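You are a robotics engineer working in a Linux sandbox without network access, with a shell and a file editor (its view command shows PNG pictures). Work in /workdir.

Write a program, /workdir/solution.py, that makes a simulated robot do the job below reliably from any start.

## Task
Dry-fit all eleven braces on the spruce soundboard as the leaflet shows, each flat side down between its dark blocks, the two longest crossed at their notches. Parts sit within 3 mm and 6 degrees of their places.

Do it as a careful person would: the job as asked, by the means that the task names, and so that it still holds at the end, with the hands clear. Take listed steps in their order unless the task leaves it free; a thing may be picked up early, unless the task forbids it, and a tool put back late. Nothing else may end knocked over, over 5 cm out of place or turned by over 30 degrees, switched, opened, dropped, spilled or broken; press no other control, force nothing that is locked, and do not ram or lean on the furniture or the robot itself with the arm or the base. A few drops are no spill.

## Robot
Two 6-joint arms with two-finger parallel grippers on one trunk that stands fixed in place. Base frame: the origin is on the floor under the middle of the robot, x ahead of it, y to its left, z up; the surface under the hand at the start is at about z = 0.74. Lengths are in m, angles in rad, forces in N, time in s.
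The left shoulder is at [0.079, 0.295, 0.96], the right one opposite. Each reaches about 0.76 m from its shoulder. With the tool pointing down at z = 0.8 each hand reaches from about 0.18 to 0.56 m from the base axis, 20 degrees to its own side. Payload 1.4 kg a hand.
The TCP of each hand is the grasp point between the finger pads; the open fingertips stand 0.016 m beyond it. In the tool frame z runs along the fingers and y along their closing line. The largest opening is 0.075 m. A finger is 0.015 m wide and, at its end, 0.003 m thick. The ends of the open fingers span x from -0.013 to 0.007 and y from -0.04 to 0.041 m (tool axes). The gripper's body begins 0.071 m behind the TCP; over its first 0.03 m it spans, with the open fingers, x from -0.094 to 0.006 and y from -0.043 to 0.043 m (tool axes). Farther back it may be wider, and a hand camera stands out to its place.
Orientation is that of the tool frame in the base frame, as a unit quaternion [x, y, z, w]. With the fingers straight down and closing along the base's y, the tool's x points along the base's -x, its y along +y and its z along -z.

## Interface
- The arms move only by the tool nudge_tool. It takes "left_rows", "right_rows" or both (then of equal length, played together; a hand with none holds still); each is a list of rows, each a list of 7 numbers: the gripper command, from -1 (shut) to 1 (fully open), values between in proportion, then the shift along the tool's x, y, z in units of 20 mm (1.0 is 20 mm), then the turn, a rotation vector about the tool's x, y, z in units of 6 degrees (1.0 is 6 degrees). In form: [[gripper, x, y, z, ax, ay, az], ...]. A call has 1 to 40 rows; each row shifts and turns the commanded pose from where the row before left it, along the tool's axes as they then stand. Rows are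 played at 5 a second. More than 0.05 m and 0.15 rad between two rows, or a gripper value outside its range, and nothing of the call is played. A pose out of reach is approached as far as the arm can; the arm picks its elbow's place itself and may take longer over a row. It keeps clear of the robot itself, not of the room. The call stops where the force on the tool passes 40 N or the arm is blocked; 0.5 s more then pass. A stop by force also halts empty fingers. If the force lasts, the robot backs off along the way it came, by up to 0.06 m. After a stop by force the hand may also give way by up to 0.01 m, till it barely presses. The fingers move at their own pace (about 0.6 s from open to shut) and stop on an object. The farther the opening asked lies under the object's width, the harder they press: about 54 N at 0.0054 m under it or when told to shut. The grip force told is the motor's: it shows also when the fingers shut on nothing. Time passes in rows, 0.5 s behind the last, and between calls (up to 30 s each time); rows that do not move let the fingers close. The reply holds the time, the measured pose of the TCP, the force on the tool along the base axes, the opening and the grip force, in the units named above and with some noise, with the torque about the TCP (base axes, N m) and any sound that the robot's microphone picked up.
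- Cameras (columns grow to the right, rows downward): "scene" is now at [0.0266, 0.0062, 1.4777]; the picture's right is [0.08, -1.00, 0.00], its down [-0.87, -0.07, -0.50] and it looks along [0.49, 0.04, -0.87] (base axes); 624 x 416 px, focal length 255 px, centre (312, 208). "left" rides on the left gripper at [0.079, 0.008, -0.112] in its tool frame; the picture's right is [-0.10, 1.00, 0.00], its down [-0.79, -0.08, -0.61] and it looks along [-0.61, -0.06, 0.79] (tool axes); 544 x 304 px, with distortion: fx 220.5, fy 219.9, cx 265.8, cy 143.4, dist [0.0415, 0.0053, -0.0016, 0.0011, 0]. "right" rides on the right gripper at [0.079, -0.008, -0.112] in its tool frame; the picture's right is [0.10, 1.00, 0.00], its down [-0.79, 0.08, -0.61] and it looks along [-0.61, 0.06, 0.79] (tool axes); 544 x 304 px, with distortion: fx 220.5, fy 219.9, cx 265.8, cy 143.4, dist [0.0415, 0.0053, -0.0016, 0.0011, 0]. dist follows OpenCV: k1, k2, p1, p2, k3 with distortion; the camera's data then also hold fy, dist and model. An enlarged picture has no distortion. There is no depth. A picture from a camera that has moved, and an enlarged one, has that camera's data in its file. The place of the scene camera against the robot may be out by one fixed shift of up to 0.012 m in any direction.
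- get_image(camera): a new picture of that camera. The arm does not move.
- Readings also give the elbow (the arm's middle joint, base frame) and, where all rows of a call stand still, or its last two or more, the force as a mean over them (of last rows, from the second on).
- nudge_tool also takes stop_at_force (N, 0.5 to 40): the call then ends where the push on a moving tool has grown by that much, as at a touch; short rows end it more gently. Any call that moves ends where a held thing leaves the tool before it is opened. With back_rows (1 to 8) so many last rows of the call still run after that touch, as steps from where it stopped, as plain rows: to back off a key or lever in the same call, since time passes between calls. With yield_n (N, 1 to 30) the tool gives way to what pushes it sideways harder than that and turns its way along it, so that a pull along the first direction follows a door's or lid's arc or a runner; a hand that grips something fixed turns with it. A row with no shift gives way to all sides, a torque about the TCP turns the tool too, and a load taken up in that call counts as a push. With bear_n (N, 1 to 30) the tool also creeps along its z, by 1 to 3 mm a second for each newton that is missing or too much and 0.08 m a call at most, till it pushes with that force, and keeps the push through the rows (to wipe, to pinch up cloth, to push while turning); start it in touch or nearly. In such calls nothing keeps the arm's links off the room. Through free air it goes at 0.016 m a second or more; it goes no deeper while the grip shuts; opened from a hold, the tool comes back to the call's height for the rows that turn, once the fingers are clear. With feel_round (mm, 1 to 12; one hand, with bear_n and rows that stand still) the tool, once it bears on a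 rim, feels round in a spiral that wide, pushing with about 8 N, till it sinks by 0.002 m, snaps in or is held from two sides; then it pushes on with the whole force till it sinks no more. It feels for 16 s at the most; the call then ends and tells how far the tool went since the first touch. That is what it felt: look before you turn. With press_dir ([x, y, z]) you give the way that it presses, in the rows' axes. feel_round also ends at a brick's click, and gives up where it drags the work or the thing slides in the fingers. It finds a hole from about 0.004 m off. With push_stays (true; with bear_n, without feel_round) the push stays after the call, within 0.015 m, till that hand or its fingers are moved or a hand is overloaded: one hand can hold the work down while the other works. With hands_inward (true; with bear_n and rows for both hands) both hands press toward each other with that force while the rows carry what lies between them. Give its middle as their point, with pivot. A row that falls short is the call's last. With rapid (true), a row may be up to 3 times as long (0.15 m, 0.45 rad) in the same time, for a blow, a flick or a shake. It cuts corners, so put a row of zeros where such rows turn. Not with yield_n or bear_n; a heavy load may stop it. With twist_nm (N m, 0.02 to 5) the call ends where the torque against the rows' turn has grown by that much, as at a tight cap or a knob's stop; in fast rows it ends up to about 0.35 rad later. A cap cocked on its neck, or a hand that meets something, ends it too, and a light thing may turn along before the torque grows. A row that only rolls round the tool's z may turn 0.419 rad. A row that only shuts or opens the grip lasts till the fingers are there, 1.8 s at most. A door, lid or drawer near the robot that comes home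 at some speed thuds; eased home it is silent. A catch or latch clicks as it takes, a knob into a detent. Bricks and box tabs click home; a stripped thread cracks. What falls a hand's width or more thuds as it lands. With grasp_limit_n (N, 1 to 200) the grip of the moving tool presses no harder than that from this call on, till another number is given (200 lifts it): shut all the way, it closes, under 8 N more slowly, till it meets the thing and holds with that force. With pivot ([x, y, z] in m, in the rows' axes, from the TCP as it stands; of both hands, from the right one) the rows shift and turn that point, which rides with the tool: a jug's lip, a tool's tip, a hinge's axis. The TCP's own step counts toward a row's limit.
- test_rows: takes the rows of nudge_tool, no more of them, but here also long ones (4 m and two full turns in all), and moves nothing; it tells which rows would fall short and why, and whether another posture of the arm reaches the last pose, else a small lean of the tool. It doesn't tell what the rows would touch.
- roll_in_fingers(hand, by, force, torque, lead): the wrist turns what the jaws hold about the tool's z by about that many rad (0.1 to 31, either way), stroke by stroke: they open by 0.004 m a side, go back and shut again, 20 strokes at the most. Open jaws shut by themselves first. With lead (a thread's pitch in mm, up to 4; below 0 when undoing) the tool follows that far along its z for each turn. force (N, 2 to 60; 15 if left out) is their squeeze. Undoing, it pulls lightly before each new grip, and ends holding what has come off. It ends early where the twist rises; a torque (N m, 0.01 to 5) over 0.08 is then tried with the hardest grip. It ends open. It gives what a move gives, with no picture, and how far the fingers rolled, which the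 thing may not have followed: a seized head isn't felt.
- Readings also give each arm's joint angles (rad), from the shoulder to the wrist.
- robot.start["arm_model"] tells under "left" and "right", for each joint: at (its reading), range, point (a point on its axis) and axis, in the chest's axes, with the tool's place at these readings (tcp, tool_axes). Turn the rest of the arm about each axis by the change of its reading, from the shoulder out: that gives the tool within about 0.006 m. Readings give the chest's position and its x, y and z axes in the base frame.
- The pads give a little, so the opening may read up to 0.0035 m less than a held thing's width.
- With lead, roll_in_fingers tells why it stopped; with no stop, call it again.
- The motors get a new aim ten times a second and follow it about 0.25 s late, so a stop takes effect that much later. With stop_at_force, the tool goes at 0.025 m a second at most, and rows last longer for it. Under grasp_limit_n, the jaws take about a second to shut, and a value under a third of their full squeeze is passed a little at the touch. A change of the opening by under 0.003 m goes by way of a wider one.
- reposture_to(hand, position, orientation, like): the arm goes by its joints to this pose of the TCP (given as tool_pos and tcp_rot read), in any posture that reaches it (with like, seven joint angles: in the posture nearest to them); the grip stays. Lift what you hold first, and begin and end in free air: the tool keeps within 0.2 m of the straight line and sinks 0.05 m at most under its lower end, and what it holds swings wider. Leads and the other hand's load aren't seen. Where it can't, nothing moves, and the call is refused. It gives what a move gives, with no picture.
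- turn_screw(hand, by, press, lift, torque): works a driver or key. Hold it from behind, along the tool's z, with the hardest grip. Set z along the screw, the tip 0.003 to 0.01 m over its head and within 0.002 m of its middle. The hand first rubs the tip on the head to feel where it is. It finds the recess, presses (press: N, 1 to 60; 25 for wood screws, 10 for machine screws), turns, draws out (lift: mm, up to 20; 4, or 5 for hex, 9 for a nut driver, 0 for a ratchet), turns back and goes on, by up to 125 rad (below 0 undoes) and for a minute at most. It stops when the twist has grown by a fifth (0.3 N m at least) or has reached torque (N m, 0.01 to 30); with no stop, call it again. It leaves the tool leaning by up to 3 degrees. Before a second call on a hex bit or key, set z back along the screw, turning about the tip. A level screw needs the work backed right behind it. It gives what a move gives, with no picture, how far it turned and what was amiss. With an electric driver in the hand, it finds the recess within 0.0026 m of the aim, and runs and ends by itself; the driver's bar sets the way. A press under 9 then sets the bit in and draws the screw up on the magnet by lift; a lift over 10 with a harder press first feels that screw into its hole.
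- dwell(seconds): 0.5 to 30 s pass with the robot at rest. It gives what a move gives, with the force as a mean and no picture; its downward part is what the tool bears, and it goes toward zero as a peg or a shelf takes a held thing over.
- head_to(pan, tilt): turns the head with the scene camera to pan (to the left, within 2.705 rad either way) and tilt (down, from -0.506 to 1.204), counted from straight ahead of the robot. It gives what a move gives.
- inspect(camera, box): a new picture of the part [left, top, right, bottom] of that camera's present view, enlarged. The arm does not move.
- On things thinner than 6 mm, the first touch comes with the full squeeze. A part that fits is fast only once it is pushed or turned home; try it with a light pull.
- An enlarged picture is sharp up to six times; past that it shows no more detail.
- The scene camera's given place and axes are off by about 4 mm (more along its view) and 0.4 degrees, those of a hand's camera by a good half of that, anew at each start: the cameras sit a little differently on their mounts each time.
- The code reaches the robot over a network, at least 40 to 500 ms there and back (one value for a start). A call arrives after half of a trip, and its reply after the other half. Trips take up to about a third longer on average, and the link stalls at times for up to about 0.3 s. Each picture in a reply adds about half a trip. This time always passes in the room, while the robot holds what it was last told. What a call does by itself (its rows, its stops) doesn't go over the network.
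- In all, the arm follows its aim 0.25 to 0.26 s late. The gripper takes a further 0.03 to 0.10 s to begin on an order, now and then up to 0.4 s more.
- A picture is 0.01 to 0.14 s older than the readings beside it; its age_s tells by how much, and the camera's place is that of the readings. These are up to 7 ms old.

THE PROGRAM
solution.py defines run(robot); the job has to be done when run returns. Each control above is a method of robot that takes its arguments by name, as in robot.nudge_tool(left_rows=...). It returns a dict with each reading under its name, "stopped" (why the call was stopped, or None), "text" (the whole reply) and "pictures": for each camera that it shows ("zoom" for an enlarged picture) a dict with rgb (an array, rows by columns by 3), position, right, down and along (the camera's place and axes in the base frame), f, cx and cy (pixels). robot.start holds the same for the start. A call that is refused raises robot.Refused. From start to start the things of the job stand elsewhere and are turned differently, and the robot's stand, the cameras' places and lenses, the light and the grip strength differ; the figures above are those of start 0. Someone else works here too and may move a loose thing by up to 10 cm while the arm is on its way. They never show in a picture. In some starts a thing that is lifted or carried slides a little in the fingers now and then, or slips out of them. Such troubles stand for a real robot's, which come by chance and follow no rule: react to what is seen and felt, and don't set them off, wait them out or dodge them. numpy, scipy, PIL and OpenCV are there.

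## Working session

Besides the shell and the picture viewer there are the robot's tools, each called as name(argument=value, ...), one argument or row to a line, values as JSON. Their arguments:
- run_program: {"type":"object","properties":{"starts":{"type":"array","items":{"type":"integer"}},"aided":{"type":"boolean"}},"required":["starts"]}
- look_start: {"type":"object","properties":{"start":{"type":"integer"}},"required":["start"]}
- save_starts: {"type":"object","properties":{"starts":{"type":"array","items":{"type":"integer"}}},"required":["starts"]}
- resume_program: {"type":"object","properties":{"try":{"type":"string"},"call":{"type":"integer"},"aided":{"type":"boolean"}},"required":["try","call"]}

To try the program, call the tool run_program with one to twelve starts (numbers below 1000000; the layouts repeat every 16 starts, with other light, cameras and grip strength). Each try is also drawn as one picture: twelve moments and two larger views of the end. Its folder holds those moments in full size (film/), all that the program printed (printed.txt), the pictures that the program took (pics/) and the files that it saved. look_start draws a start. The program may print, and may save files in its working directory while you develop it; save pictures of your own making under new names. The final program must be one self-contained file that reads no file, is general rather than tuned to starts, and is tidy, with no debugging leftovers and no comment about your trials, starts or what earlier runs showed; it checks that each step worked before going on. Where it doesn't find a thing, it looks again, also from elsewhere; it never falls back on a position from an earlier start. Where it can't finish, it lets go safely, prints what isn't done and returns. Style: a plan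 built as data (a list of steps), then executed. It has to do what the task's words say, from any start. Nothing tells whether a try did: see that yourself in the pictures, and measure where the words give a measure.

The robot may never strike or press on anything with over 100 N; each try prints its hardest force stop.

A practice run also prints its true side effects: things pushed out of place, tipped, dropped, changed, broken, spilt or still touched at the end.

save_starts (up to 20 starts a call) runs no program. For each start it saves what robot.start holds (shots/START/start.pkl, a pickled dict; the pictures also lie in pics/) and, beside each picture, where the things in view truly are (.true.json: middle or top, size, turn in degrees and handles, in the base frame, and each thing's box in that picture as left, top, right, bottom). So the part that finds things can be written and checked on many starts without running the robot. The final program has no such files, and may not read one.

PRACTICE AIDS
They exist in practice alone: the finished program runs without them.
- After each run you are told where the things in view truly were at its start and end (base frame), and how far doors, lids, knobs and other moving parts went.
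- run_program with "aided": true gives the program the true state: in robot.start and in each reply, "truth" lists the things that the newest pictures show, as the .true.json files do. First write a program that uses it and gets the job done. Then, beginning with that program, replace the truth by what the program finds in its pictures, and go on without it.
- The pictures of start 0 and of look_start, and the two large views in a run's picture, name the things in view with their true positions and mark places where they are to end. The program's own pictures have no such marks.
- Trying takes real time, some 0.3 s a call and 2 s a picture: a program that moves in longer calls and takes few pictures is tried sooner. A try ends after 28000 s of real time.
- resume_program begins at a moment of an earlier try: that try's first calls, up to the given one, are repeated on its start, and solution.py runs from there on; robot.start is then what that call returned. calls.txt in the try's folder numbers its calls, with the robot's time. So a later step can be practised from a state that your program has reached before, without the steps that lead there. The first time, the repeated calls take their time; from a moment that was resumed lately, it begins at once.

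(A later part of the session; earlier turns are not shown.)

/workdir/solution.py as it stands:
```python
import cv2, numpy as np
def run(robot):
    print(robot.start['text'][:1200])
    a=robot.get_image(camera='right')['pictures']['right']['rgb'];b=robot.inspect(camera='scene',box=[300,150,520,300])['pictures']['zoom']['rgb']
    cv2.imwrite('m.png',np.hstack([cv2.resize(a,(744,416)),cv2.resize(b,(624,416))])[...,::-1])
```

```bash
    def approach(self, arm, brace, T):
        """Goes to above the tool pose T, looking at a brace on the way. Returns T as it follows that brace."""
        views, seemed = [self.inspector.view_from_head(brace.shape, brace.T)], brace.T
        arm.opening = arm.WIDEST
        for station in (side_view(arm, self.bench, brace, arm.lifted(T), self.random), arm.lifted(T)):
            self.travel(arm, station)
            views.append(self.inspector.view_from(arm))
        was_loose = brace in self.bench.loose()
        self.inspector.locate(arm, brace, views)
        if was_loose and brace not in self.bench.loose() or np.linalg.norm(offset(seemed, brace.T)[3:]) > 25 * DEG:
            raise Rethink(f"the {brace.shape.name} lies otherwise than it seemed")
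        return brace.T @ inv(seemed) @ T

    # ------------------------------------------------------------ handling

    def pick_up(self, brace, pick):
        arm = pick.arm
        goal, room = self.approach(arm, brace, brace.T @ pick.grip), Room(self.bench.relief(brace))
        if not room.admits(arm, goal, pick.width + 3 * MM):
            raise Rethink(f"the chosen grip on the {brace.shape.name} does not fit")
        arm.opening = room.opening(goal, pick.width)
        hover = shifted(goal, (brace.shape.height + 4 * MM) * EZ)
        arm.settle(shifted(hover, 6 * MM * EZ))
        arm.home_in(hover, 1.5 * MM)
        arm.creep(shifted(goal, MM * EZ), 2 * MM)
        arm.home_in(goal, MM)
        self.close_on(brace, pick, goal)
        arm.rise()

    def close_on(self, brace, pick, goal):
        arm = pick.arm
        hold = squared(brace.shape, inv(arm.T) @ goal @ pick.hold)
        arm.set_opening(0)
        if not arm.grips(pick.width):
            arm.set_opening(max(pick.width, arm.sense("finger_gap")) + 8 * MM)
            raise Setback(f"the fingers did not get hold of the {brace.shape.name}")
        arm.load, arm.hold, brace.T, brace.held = brace, hold, None, True

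    def let_go(self, arm, T):
        """Opens the fingers a little round a brace that rests at T, and draws them up and away."""
        brace, width = arm.load, arm.load.shape.across(gripped_quarter(arm.hold))[0]
        arm.relax()
        arm.set_opening(Room(self.bench.relief()).opening(shifted(arm.T, 2 * MM * EZ), width))
        arm.load, brace.T, brace.held = None, T, False
        arm.rise()

    def put_down(self, arm, T):
        self.travel(arm, arm.lifted(T @ inv(arm.hold)))
        planned = carrying(arm.load.shape, T, arm.hold)
        self.inspector.look_in_hand(arm)
        goal = carrying(arm.load.shape, T, arm.hold)
        if not Room(self.bench.relief()).admits(arm, goal, arm.sense("finger_gap")):
            goal = planned
        arm.settle(shifted(goal, 0.025 * EZ))
        arm.creep(shifted(goal, 6 * MM * EZ), 2 * MM)
        arm.home_in(shifted(goal, 5 * MM * EZ), 1.5 * MM)
        arm.creep(shifted(goal, -2 * MM * EZ))
        self.let_go(arm, T)

    def insert(self, arm, seat):
        """Lowers the held brace between its blocks, lets go once it is down, and checks that it sits."""
        brace = arm.load
        self.travel(arm, arm.lifted(carrying(brace.shape, seat, arm.hold)))
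        for scatter in (0, 0.5 * MM, MM):
            if self.lower(arm, seat, self.random.normal(size=3) * (scatter, scatter, 0)):
                break
            arm.rise()
        else:
            raise Setback(f"the {brace.shape.name} does not go down between its blocks")
        self.let_go(arm, seat)
        arm.set_opening(arm.WIDEST)
        above = self.inspector.view_from(arm)
        self.travel(arm, side_view(arm, self.bench, brace, arm.aim, self.random))
        self.inspector.locate(arm, brace, [self.inspector.view_from_head(brace.shape, seat), above, self.inspector.view_from(arm)])
        if not sits(brace.shape, brace.T, seat):
            raise Setback(f"the {brace.shape.name} does not sit between its blocks")
        brace.T = seat

    def lower(self, arm, seat, aside):
        """One try to bring the held brace down into its seat, aiming a little aside. True if it is down."""
        shape, room = arm.load.shape, Room(self.bench.relief())
        hover, *way = self.OVER_THE_NOTCH if shape is SHORT_CROSS else self.STRAIGHT_DOWN

        def tool_at(across, height):
            return carrying(shape, seat @ pose(None, aside + (0, across, height)), arm.hold)

        def look():
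            if not (self.inspector.look_in_hand(arm) and room.admits(arm, tool_at(0, 0), shape.width)):
                raise Rethink(f"the {shape.name} needs a new grip")

        look()
        arm.settle(tool_at(hover[0], 28 * MM))
        arm.creep(tool_at(hover[0], 21 * MM), 2 * MM)
        arm.home_in(tool_at(hover[0], 20 * MM), 1.2 * MM)
        if hover[1] < 20 * MM:
            arm.creep(tool_at(hover[0], hover[1] + MM), 1.5 * MM)
        look()
        arm.home_in(tool_at(*hover))
        for across, height in way:
            reached = (arm.T - tool_at(0, 0))[2, 3]
            arm.creep(tool_at(across, max(height, reached - 8 * MM)), 0.7 * MM)
        self.inspector.look_in_hand(arm)
        return apply(inv(seat) @ arm.T @ arm.hold, shape.ends)[:, 2].max() < 3 * MM

    def hand_over(self, giver, T, pick):
        brace, taker = giver.load, pick.arm
        self.travel(giver, T @ inv(giver.hold))
        planned = giver.hold
        if not self.inspector.look_in_hand(giver) or np.linalg.norm(offset(planned, giver.hold) * [1, 1, 1, 0.05, 0.05, 0.05]) > 5 * MM:
            raise Rethink(f"the {brace.shape.name} needs a new grip")
        goal = giver.T @ giver.hold @ pick.grip
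        taker.opening = pick.width + 0.024
        taker.travel(goal @ STAND_OFF, self.bench.ground, giver)
        taker.drift = np.eye(4)
        try:
            taker.settle(between(goal, goal @ STAND_OFF, 0.6))
            taker.creep(goal, 2.5 * MM)
            taker.home_in(goal, MM)
            self.close_on(brace, pick, goal)
            giver.set_opening(giver.sense("finger_gap") + 0.02)
            giver.load = None
        finally:
            leaving = giver if giver.load is None else taker
            leaving.load, leaving.opening = None, max(leaving.opening, 0.025)
            leaving.glide(leaving.aim @ STAND_OFF, 8 * MM)
        giver.travel(giver.parking, self.bench.ground, taker)

    def nudge(self, brace, arm, start, end):
        """Slides a brace along the table with the shut fingers, which go from start to end."""
        shift = (end - start)[:3, 3]
        start = pose(start[:3, :3], self.approach(arm, brace, start)[:3, 3])
        arm.opening = 0.0
        arm.settle(shifted(start, 0.025 * EZ))
        arm.creep(shifted(start, 10 * MM * EZ), 2 * MM)
        arm.home_in(shifted(start, 9 * MM * EZ), 1.2 * MM)
        arm.creep(start)
        arm.creep(shifted(start, shift), 2 * MM)
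        arm.rise()

    # ------------------------------------------------------------ the job

    def fit_brace(self, slot):
        """Seats a brace in this slot, after any brace before it that has come out again."""
        for _ in range(8):
            due = [s for s in LEAFLET_ORDER[:LEAFLET_ORDER.index(slot) + 1] if not self.bench.seated_in(s)]
            if not due:
                return
            steps = self.steps_toward(due[0])
            self.perform(steps)
            if steps[-1].action != "search":
                self.survey()
        raise Setback(f"the {slot.shape.name} gets no nearer to its place")

    def planner(self, brace, slot):
        return Planner(self.arms, self.bench, brace, slot, self.random, 0.4 * self.setbacks)

    def steps_toward(self, slot):
        options = []
        for brace in self.bench.loose():
            if brace.shape is slot.shape:
                obstacle = self.bench.first_to_clear(brace, slot)
                option = (self.planner(obstacle, None) if obstacle else self.planner(brace, slot)).from_table()
                options.append(option and Option(option.cost + Planner.DETOUR_COST * bool(obstacle), option.steps))
        if any(options):
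            return cheapest(options).steps
        for brace in self.bench.missing():
            if brace.shape is slot.shape:
                return [Step("search", (brace,))]
        raise Setback(f"the hands cannot get at the {slot.shape.name}")

    def steps_to_unload(self, arm):
        """Steps that put the held brace on a free spot. If it has turned far in the fingers, the table turns it back."""
        shape = arm.load.shape
        slot = next((s for s in LEAFLET_ORDER if s.shape is shape and not self.bench.seated_in(s)), None)
        planner, usual = self.planner(arm.load, slot), grips(shape, gripped_quarter(arm.hold))[0]
        nearest = min(usual, key=lambda G: np.linalg.norm(offset(G, inv(arm.hold)) * [20, 20, 20, 1, 1, 1]))
        for arm.hold in (arm.hold, inv(nearest)):
            option = planner.onto_spot(arm, arm.hold)
            if option:
                return option.steps
        raise Setback(f"there is no free spot for the {shape.name}")

    def let_go_here(self):
        """The last resort for a brace that is still held: lowers it where it is, and opens the fingers."""
        for arm in self.arms.values():
            if arm.load is not None:
                arm.travel(arm.lifted(pose(tool_turn(0), (0.35, 0.25 * SIDE[arm.hand], TABLE_Z))), self.bench.ground)
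                points = apply(arm.T, arm.bulk())
                arm.creep(shifted(arm.T, (self.bench.relief().at(points) - points[:, 2]).max() * EZ), 2 * MM)
                self.let_go(arm, arm.T @ arm.hold)

    def undone(self):
        return [slot.shape.name for slot in LEAFLET_ORDER if not self.bench.seated_in(slot)]


def run(robot):
    workshop = Workshop(robot)
    plan = [Step("get_ready", ())]
    plan += [Step("calibrate", (arm,)) for arm in workshop.arms.values()]
    plan += [Step("fit_brace", (slot,)) for slot in LEAFLET_ORDER]
    if not all(workshop.accomplish(step) for step in plan):
        for step in (Step("let_go_here", ()), Step("stand_clear", ())):
            workshop.accomplish(step)
    undone = workshop.undone()
    print("Not fitted: " + ", ".join(undone) if undone else "All eleven braces sit between their blocks.")
''')
sub(B, '''        self.covariance = None

''', '''        self.covariance = None if spread is None else np.diag(np.square(spread))

''')
sub(B, '''    def free_links(self):''', '''    def undo_fit(self):
        self.local, self.covariance = self.prior.copy(), np.linalg.inv(self.information)

    def free_links(self):''')
sub(B, '''        self.hidden = np.zeros(self.rgb.shape[:2], np.uint8)
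''', '''        self.hidden = np.zeros(self.rgb.shape[:2], np.uint8)
        self.aligned = True  # False where the soundboard's blocks belie the camera's pose.
''')
sub(B, '''        return self.hits().sum() / (len(self.miss) + 2)
''', '''        return self.hits().sum() / (len(self.miss) + 2)

    def belied(self):
        """Whether a good stretch of the outline should show, and does not."""
        return len(self.miss) > 25 and self.hits(1.5).mean() < 0.5
''')
EOF
cat > dev/hooks.py <<'EOF'


# ======== dev hooks
import pickle, time, traceback
np.set_printoptions(precision=1, suppress=True, linewidth=200, sign=' ')
DEV = dict(n=0, fit=None, ws=None, truth=[], calls=0, t=0, al=[])
_fit = fit
def fit(S, r):
    DEV['fit'] = S
    return _fit(S, r)
_call = Link.call
def _call2(s, k, **kw):
    DEV['calls'] += 1
    r = _call(s, k, **kw)
    if r.get('truth'): DEV['truth'] = r['truth'] + [t for t in DEV['truth'] if DEV['calls'] - DEV.get('tc', 0) < 2 and not any(u['name'] == t['name'] and np.allclose(u['centre'], t['centre'], atol=.005) for u in r['truth'])]; DEV['tc'] = DEV['calls']
    DEV['t'] = r.get('time', DEV['t'])
    if k in ('nudge_tool', 'reposture_to'):
        odd = [l for l in r['text'].splitlines() if not l.startswith(('time', 'left_', 'right_', 'chest', 'head')) and 'joints allow' not in l and (r['stopped'] or 'stops so far' not in l)]
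        key = ''.join(c for c in ' '.join(odd) if not c.isdigit())
        if DEV.setdefault(key, 0) < 3 and odd or r['stopped']: log('TEXT', k, ' | '.join(odd)[:300])
        DEV[key] += 1
    return r
Link.call = _call2
def log(*a):
    with open('log.txt', 'a') as f: print('%4d %4.0f' % (DEV['calls'], DEV['t']), *a, file=f)
def ends(shape, T, seat): return (apply(inv(seat) @ T, shape.ends) - shape.ends).ravel()[[0, 1, 4, 2, 5]] * 1e3
def nearest_seat(shape, T):
    return min((s for sl in LEAFLET_ORDER if sl.shape is shape for s in sl.seats(DEV['ws'].bench.soundboard)), key=lambda s: np.linalg.norm(offset(s, T)))
def keep(tag, S=None, extra=()):
    S = S or DEV['fit']; views = list(dict.fromkeys(s.view for s in S)); out = []
    for v in views + list(extra):
        out.append(dict(jpg=cv2.imencode('.jpg', v.rgb.astype('u1')[..., ::-1], [1, 94, cv2.IMWRITE_JPEG_SAMPLING_FACTOR, cv2.IMWRITE_JPEG_SAMPLING_FACTOR_444])[1], f=v.f, centre=v.centre, T=v.T, hidden=cv2.imencode('.png', v.hidden)[1], prior=v.camera.prior, info=v.camera.information,
                        S=[(getattr(s.shape, 'name', 'blocks'), s.body.T, s.points.astype('f4'), s.miss.astype('f4')) for s in S if s.view is v]))
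    b = DEV['ws'].bench
    with open('looks.pkl', 'ab') as f: pickle.dump(dict(call=DEV['calls'], tag=tag, views=out, board=b.soundboard, braces=[r.T for r in b.braces], truth=DEV['truth'], arms={h: (a.T, a.hold, a.model.mount, a.sense('finger_gap')) for h, a in DEV['ws'].arms.items()},
        models={h: (a.model.numbers, a.model.covariance, a.model.told_mount) for h, a in DEV['ws'].arms.items()} if tag == 'survey' else None, scene_error=b.scene_error, spruce={h: [np.median(c, 0)] for h, c in DEV['ws'].spruce.items() if c}), f)
    return ' '.join('%d/%d' % (s.hits().sum(), len(s.miss)) for s in S)
def hook(cls, name, before=None, after=None):
    f = getattr(cls, name)
    def g(*a, **k):
        c = before(*a) if before else None
        try: DEV['ret'] = None; DEV['ret'] = r = f(*a, **k); return r
        except Setback as e:
            if not hasattr(e, 'told'): e.told = 1; log('SETBACK', e)
            raise
        finally:
            if after:
                try: after(c, *a)
                except Exception as e: log('hook failed', name, repr(e))
    setattr(cls, name, g)
def dpick(p):
    G = inv(p.hold); return '%s%+.0f/%.0f q%d roll%.0f c%.1f' % (p.arm.hand[0].upper(), apply(G, PAD_POINT)[0] * 1e3, math.asin(-G[0, 2] * np.sign(G[0, 0])) / DEG, gripped_quarter(p.hold), np.linalg.norm(offset(G, p.grip)[3:]) / DEG, p.cost)
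def where(arm):
    if arm.load is None or DEV.get('seat') is None: return ''
    return 'ends %s' % ends(arm.load.shape, arm.T @ arm.hold, DEV['seat'])
hook(Workshop, '__init__', lambda w, r: DEV.update(ws=w))
hook(Workshop, 'pick_up', lambda w, b, p: (DEV.update(seat=None), log('== PICK', b.shape.name, dpick(p), b.T[:3, 3] * 1e3)))
hook(Workshop, 'hand_over', lambda w, g, T, p: (DEV.update(seat=T), log('== HANDOVER', dpick(p), T[:3, 3] * 1e3)))
hook(Workshop, 'insert', lambda w, a, T: (DEV.update(seat=T), log('== INSERT')))
hook(Workshop, 'lower', None, lambda c, *a: DEV['ret'] is not None and not DEV['ret'] and log('NOTDOWN'))
hook(Workshop, 'put_down', lambda w, a, T: (DEV.update(seat=T), log('== PUT', T[:3, 3] * 1e3)))
hook(Workshop, 'nudge', lambda w, b, a, s, e: log('== NUDGE', b.shape.name, apply(inv(b.T), apply(s, FINGERTIP)) * 1e3, (e - s)[:3, 3] * 1e3, 'tilt %.0f' % (math.acos(-s[2, 2]) / DEG)))
hook(Workshop, 'search', lambda w, b: log('== SEARCH', b.shape.name))
hook(Workshop, 'calibrate', None, lambda c, w, a: log('calib', a.hand, len(a.model.samples), np.std([offset(a.model.camera(q, l)[0], s) for q, l, s, _ in a.model.samples], 0) * 1e3))
hook(Workshop, 'close_on', lambda w, b, p, g: offset(g, p.arm.T), lambda c, w, b, p, g: log('  close: off', c[:3] * 1e3, 'gap %.1f of %.1f' % (p.arm.sense('finger_gap') * 1e3, p.width * 1e3), 'F', p.arm.sense('grasp_force')))
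hook(Inspector, 'align', None, lambda c, i, v, r: DEV['al'].append('%.0f%%%d' % (100 * DEV['fit'][0].share(), len(DEV['fit'][0].miss))))
def al():
    s = ','.join(DEV['al']); DEV['al'] = []; return s
def tru(shape, T):
    c = [t for t in DEV['truth'] if t['name'] == shape.name]
    if not c: return ''
    t = min(c, key=lambda t: np.linalg.norm(t['centre'] - T[:3, 3])); z = apply(T, shape.corners)[:, 2] * 1e3
    return 'TRUE d%s t%d(%.0f)' % (np.round((apply(T, shape.middle) - t['centre']) * 1e3).astype(int), t['tilt'], math.acos(min(T[2, 2], 1)) / DEG)
def _ex(c, i, a, b, views):
    S = [s for s in DEV['fit'] if s.shape is b.shape]; T = S[0].body.T; e = ends(b.shape, T, nearest_seat(b.shape, T))
    log('  examine', al(), keep('examine'), '%.2f' % likeness(S[1:]), 'SEAT %s' % e if np.abs(e).max() < 30 else 'moved %s' % ends(b.shape, T, c), 'roll %.0f' % (offset(c, T)[3] / DEG), 'drift', (a.T - inv(a.drift) @ a.T)[:3, 3] * 1e3, tru(b.shape, T))
hook(Inspector, 'locate', lambda i, a, b, v: b.T, _ex)
hook(Inspector, 'view_across', None, lambda *a: DEV.update(across=DEV['ret']))
def _lh(c, i, a):
    S = [s for s in DEV['fit'] if s.shape is a.load.shape]
    log('  inhand' if DEV['ret'] else 'UNSURE', al(), keep('inhand', extra=[] if DEV['across'].aligned else [DEV['across']]), S and '%.2f' % likeness(S[1:] or S), 'slid', ends(a.load.shape, a.hold, c), where(a), tru(a.load.shape, a.T @ a.hold))
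    if np.abs(ends(a.load.shape, a.hold, c)).max() > 3.5: log('SLID', offset(c, a.hold) * [1e3, 1e3, 1e3, 57, 57, 57])
hook(Inspector, 'look_in_hand', lambda w, a: a.hold, _lh)
def _cr(c, a, goal, *r):
    with open('leads.pkl', 'ab') as f: pickle.dump((a.hand, *a.state(), a.sense('ft_force'), a.sense('ft_torque')), f)
    if a.load is not None and DEV.get('seat') is not None: log('  creep h%.1f' % ((goal @ a.hold - DEV['seat'])[2, 3] * 1e3), where(a), 'F', a.sense('ft_force'))
hook(Arm, 'creep', None, _cr)
hook(Arm, 'home_in', lambda a, g, *r: (DEV['calls'], a.T), lambda c, a, g, *r: log('  home', DEV['calls'] - c[0], (c[1] - g)[:3, 3] * 1e3, (a.T - g)[:3, 3] * 1e3))
hook(Bench, 'find_braces', lambda b, v, s: DEV.update(over=v), lambda c, b, v, s: v.f < 1000 and log('  sought', keep('search', [Sighting(v, BLOCKS, Body(b.soundboard))]), [r.shape.name for r in b.missing()]))
def _sv(c, w):
    b = w.bench; keep('survey', [Sighting(DEV['over'], BLOCKS, Body(b.soundboard))])
    log('survey', ''.join('X' if b.seated_in(s) else '.' for s in LEAFLET_ORDER), 'board', offset(c, b.soundboard)[[0, 1, 5]] * 1e3 if c is not None else b.soundboard[:2, 3] * 1e3, *(['MISSING', [r.shape.name for r in b.missing()]] if b.missing() else []))
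    if c is not None and np.abs(offset(c, b.soundboard)[:2]).max() > .001: log('BOARD MOVED')
hook(Workshop, 'survey', lambda w: w.bench.soundboard, _sv)
_run = run
def run(robot):
    t0 = time.time()
    try: _run(robot)
    except Exception: log(traceback.format_exc()); print(traceback.format_exc()[-600:])
    print('end', DEV['t'], 'real %.0f cpu %.0f' % (time.time() - t0, time.process_time()))
EOF
python3 - <<'EOF'
exec(open('/workdir/dev/ed.py').read())
sub('/workdir/dev/t9.py', "if st.action=='drag': br.T=shifted(br.T,st.details[3]);o+='DRAG>'", """if st.action=='nudge':
                    ft,q=br.shape.footing(br.T);sh=(st.details[3]-st.details[2])[:3,3];t,c=min(nudges(br.shape,q),key=lambda n:np.linalg.norm(apply(ft@n[1],n[0])-apply(st.details[3],FINGERTIP)));br.T=ft@c@br.shape.rolled(q);o+='NUDGE%s tilt%.0f>'%(t*1e3,math.acos(-st.details[2][2,2])/DEG)""")
EOF
sh dev/par.sh dev/t9.py
```

```text
Traceback (most recent call last):
  File "/workdir/dev/t9.py", line 5, in <module>
    b=bench_of(s);arms=arms_of(s);out=[];t0=time.time();rng=np.random.default_rng(0)
                       ~~~~~~~^^^
  File "<string>", line 37, in arms_of
TypeError: Arm.__init__() takes 3 positional arguments but 4 were given
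Traceback (most recent call last):
  File "/workdir/dev/t9.py", line 5, in <module>
    b=bench_of(s);arms=arms_of(s);out=[];t0=time.time();rng=np.random.default_rng(0)
                       ~~~~~~~^^^
  File "<string>", line 37, in arms_of
TypeError: Arm.__init__() takes 3 positional arguments but 4 were given
```

```bash
cd /workdir && ls && wc -l src/*.py dev/*.py && cat mk.sh && cat src/a_kin.py
```

```text
dev
mk.sh
pics
runs
shots
solution.py
src
start0
   202 src/a_kin.py
   276 src/b_fit.py
   197 src/c_shapes.py
   385 src/d_survey.py
   385 src/e_arm.py
   297 src/f_plan.py
   470 src/g_work.py
    10 dev/an2.py
    16 dev/an5.py
    12 dev/an6.py
    35 dev/ba.py
    80 dev/boardfit.py
     5 dev/ed.py
    29 dev/exp1.py
    17 dev/exp2.py
    37 dev/exp3.py
    44 dev/exp4.py
    28 dev/exp5.py
    28 dev/exp_base.py
     7 dev/few.py
    29 dev/fing.py
   100 dev/hooks.py
    28 dev/kin.py
    17 dev/kin2.py
    51 dev/lib.py
     5 dev/mkb.py
     9 dev/mont.py
   208 dev/old_fit.py
    16 dev/plot.py
    11 dev/pnp.py
    74 dev/prof.py
    12 dev/side.py
     7 dev/side2.py
    13 dev/t1.py
     7 dev/t10.py
    22 dev/t2.py
    13 dev/t3.py
    12 dev/t4.py
    20 dev/t5.py
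    13 dev/t6.py
    18 dev/t7.py
     7 dev/t8.py
    20 dev/t9.py
    10 dev/tab.py
     3 dev/tr.py
     5 dev/v.py
    43 dev/x1.py
  3333 total
# sh mk.sh [dev files...] : build solution.py
cat src/*.py "$@" > solution.py && python3 -c "import ast;ast.parse(open('solution.py').read())" && wc -l solution.py
import collections
import copy
import functools
import itertools
import math

import cv2
import numpy as np
from scipy.spatial import cKDTree
from scipy.spatial.transform import Rotation

# ---------------------------------------------------------------- poses

EX, EY, EZ = np.eye(3)
DEG = math.pi / 180
HANDS = ("left", "right")
SIDE = {"left": 1.0, "right": -1.0}
OTHER = {"left": "right", "right": "left"}


def rot(vector):
    """Rotation matrix of a rotation vector."""
    return cv2.Rodrigues(np.asarray(vector, float))[0]


def rotvec(matrix):
    return Rotation.from_matrix(matrix).as_rotvec()


def pose(rotation=None, position=(0, 0, 0)):
    T = np.eye(4)
    if rotation is not None:
        T[:3, :3] = rotation
    T[:3, 3] = position
    return T


def inv(T):
    return pose(T[:3, :3].T, -T[:3, :3].T @ T[:3, 3])


def apply(T, points):
    return np.asarray(points) @ T[:3, :3].T + T[:3, 3]


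def apply_each(poses, points):
    return points @ poses[:, :3, :3].transpose(0, 2, 1) + poses[:, None, :3, 3]


def motion(x):
    """Pose of six numbers: a shift and a rotation vector."""
    return pose(rot(x[3:6]), x[:3])


def offset(A, B):
    """The six numbers that lead from A to B, in A's axes."""
    D = inv(A) @ B
    return np.r_[D[:3, 3], rotvec(D[:3, :3])]


def shifted(T, by):
    return pose(T[:3, :3], T[:3, 3] + by)


def between(A, B, part):
    turn = rot(part * rotvec(A[:3, :3].T @ B[:3, :3]))
    return pose(A[:3, :3] @ turn, A[:3, 3] + part * (B[:3, 3] - A[:3, 3]))


def orthonormal(matrix):
    u, _, vt = np.linalg.svd(matrix)
    return u @ vt


def unit(v):
    return v / np.maximum(np.linalg.norm(v, axis=-1, keepdims=True), 1e-12)


def wrap(angle):
    return (angle + math.pi) % (2 * math.pi) - math.pi


def yaw_of(T):
    return math.atan2(T[1, 0], T[0, 0])


def tool_turn(heading, pitch=0.0, roll=0.0):
    """Fingers down, the camera looking toward heading; pitch swings the tips that way."""
    return rot(heading * EZ) @ rot(roll * EX) @ rot(-pitch * EY) @ np.diag([-1.0, 1.0, -1.0])


# ---------------------------------------------------------------- kinematics

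SHOULDER_AT = np.array([0.06, 0.30, 0.96])
SHOULDER_OUT, UPPER_ARM, FOREARM, WRIST_DROP = 0.02, 0.264, (0.245, 0.06), 0.074
WRIST_IN_TOOL = np.array([-0.044, 0.0, -0.1663])
JOINT_LOW = np.array([-2.58, -1.535, 0.035, -1.535, -1.535, -2.059])
JOINT_HIGH = np.array([2.58, 2.059, 3.054, 1.535, 1.535, 2.059])
FULL_STRETCH = UPPER_ARM + math.hypot(*FOREARM)


def arm_frames(hand, q):
    """Tool pose, and a point on and the direction of each joint's axis."""
    R, p = np.eye(3), SHOULDER_AT * [1, SIDE[hand], 1]
    links = ((EZ, (SHOULDER_OUT, 0, 0)), (EY, (0, 0, UPPER_ARM)), (EY, (FOREARM[0], 0, FOREARM[1])),
             (EY, (0, 0, -WRIST_DROP)), (EX, (0, 0, 0)), (EZ, WRIST_IN_TOOL))
    points, axes = [], []
    for (axis, link), angle in zip(links, q - np.array([0, 0, 1, 1, 0, 0]) * math.pi / 2):
        points.append(p)
        axes.append(R @ axis)
        R = R @ rot(axis * angle)
        p = p + R @ link
    return pose(R * [-1, 1, -1], p), np.array(points), np.array(axes)


def forward(hand, q):
    return arm_frames(hand, q)[0]


def inverse(hand, T):
    """Elbow-up joint angles for tool poses (..., 4, 4), and the stretch that the arm has left."""
    R = T[..., :3, :3]
    w = T[..., :3, 3] + R @ WRIST_IN_TOOL - SHOULDER_AT * [1, SIDE[hand], 1]
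    swing = np.arctan2(w[..., 1], w[..., 0])
    out = np.stack([np.cos(swing), np.sin(swing), 0 * swing], -1)
    across = np.stack([-np.sin(swing), np.cos(swing), 0 * swing], -1)
    x, y, z = R[..., 0], R[..., 1], R[..., 2]
    lean = np.arcsin(np.clip((z * across).sum(-1), -1, 1))
    nod = np.arctan2(-(z * out).sum(-1), -z[..., 2])
    spin = np.arctan2(-(x * across).sum(-1), (y * across).sum(-1))
    r = np.hypot(w[..., 0], w[..., 1]) - SHOULDER_OUT + WRIST_DROP * np.sin(nod)
    h = w[..., 2] + WRIST_DROP * np.cos(nod)
    d, fore = np.hypot(r, h), math.hypot(*FOREARM)
    bend = np.arccos(np.clip((d * d - UPPER_ARM ** 2 - fore ** 2) / (2 * UPPER_ARM * fore), -1, 0.99))
    lift = np.arctan2(r, h) - np.arctan2(fore * np.sin(bend), UPPER_ARM + fore * np.cos(bend))
    elbow = bend + math.atan2(FOREARM[1], FOREARM[0])
    return np.stack([swing, lift, elbow, nod - lift - elbow + math.pi, lean, spin], -1), FULL_STRETCH - d


def joint_room(q):
    return np.minimum(q - JOINT_LOW, JOINT_HIGH - q).min(-1)


def joints_as_read(hand, q):
    s = SIDE[hand]
    return [-s * q[0], q[1], 0.0, q[2], q[3], math.pi / 2 + s * q[4], s * q[5]]


# ---------------------------------------------------------------- the robot's bulk

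FINGER = np.array([  # Outline of a pad in the tool's x and z, and the finger's thickness there.
    (0.007, -0.068, 0.024), (0.007, -0.030, 0.012), (0.007, -0.014, 0.006), (0.007, 0.0, 0.004),
    (0.007, 0.0135, 0.003), (0.005, 0.0155, 0.003), (-0.005, 0.0155, 0.003), (-0.007, 0.0135, 0.003),
    (-0.018, 0.0, 0.004), (-0.029, -0.014, 0.006), (-0.042, -0.030, 0.012), (-0.094, -0.062, 0.024)])
PAD = np.insert(FINGER[:, :2], 1, 0, axis=1)
PAD_POINT = np.array([0, 0, 0.010])  # Where the pads bear on a brace, in the tool's axes.
FINGERTIP = PAD[:, 2].max() * EZ


def box(low, high):
    return np.array([[x, y, z] for x in (low[0], high[0]) for y in (low[1], high[1]) for z in (low[2], high[2])])


def finger_solids(gap):
    """Both fingers as convex slices, in the tool's axes."""
    return [np.array([[x, side * (gap / 2 + outer * thick), z] for x, z, thick in FINGER[[i, i + 1, -2 - i, -1 - i]]
                      for outer in (0, 1)]) for i in range(len(FINGER) // 2 - 1) for side in (-1, 1)]


PALM = box((-0.096, -0.047, -0.135), (0.008, 0.047, -0.062))
HAND_CAMERA = apply(pose(rot(-0.66 * EY), (0.09, 0, -0.126)), box((-0.014, -0.022, -0.013), (0.014, 0.022, 0.013)))
CAMERA_STALK = np.vstack([box((0, -0.016, -0.12), (0.008, 0.016, -0.085)), HAND_CAMERA[:4]])
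WRIST = box((-0.079, -0.035, -0.2), (-0.009, 0.035, -0.135))
HAND_SOLIDS = [PALM, HAND_CAMERA, CAMERA_STALK, WRIST]


def limb_solids(hand, q):
    """Upper arm, elbow, forearm and the wrist's motors as boxes in the base frame."""
    _, joints, axes = arm_frames(hand, q)
    knee = joints[2] + rot(axes[1] * (q[1] + q[2] - math.pi / 2)) @ EZ * FOREARM[1]
    chain, half, solids = [joints[1], joints[2], knee, joints[3], joints[4], joints[4] + 0.06 * axes[4]], 0.037, []
    for a, b in zip(chain, chain[1:]):
        along = unit(b - a)
        frame = pose(np.column_stack([along, axes[1], np.cross(along, axes[1])]), a)
        solids.append(apply(frame, box((-half, -half, -half), (np.linalg.norm(b - a) + half, half, half))))
    return solids


def filled(solids, count=3):
    """Points on and in convex solids: along the lines between their corners."""
    points = [np.linspace(a, b, count) for solid in solids for i, a in enumerate(solid) for b in solid[:i]]
    return np.unique(np.round(np.vstack(points), 4), axis=0)


def gravity_torques(T, joints, axes):
    """What the arm's own weight asks of each joint, roughly, in N m."""
    centres = np.array([(joints[1] + joints[2]) / 2, (joints[2] + joints[3]) / 2, joints[4], joints[4],
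                        apply(T, (-0.04, 0, -0.09))])
    weights = 9.81 * np.array([1.47, 0.98, 0.47, 0.4, 0.7])
    carried = np.arange(5) >= np.arange(6)[:, None] - 1
    levers = ((centres - joints[:, None]) * (weights * carried)[..., None]).sum(1)
    return (np.cross(levers, -EZ) * axes).sum(1)
```

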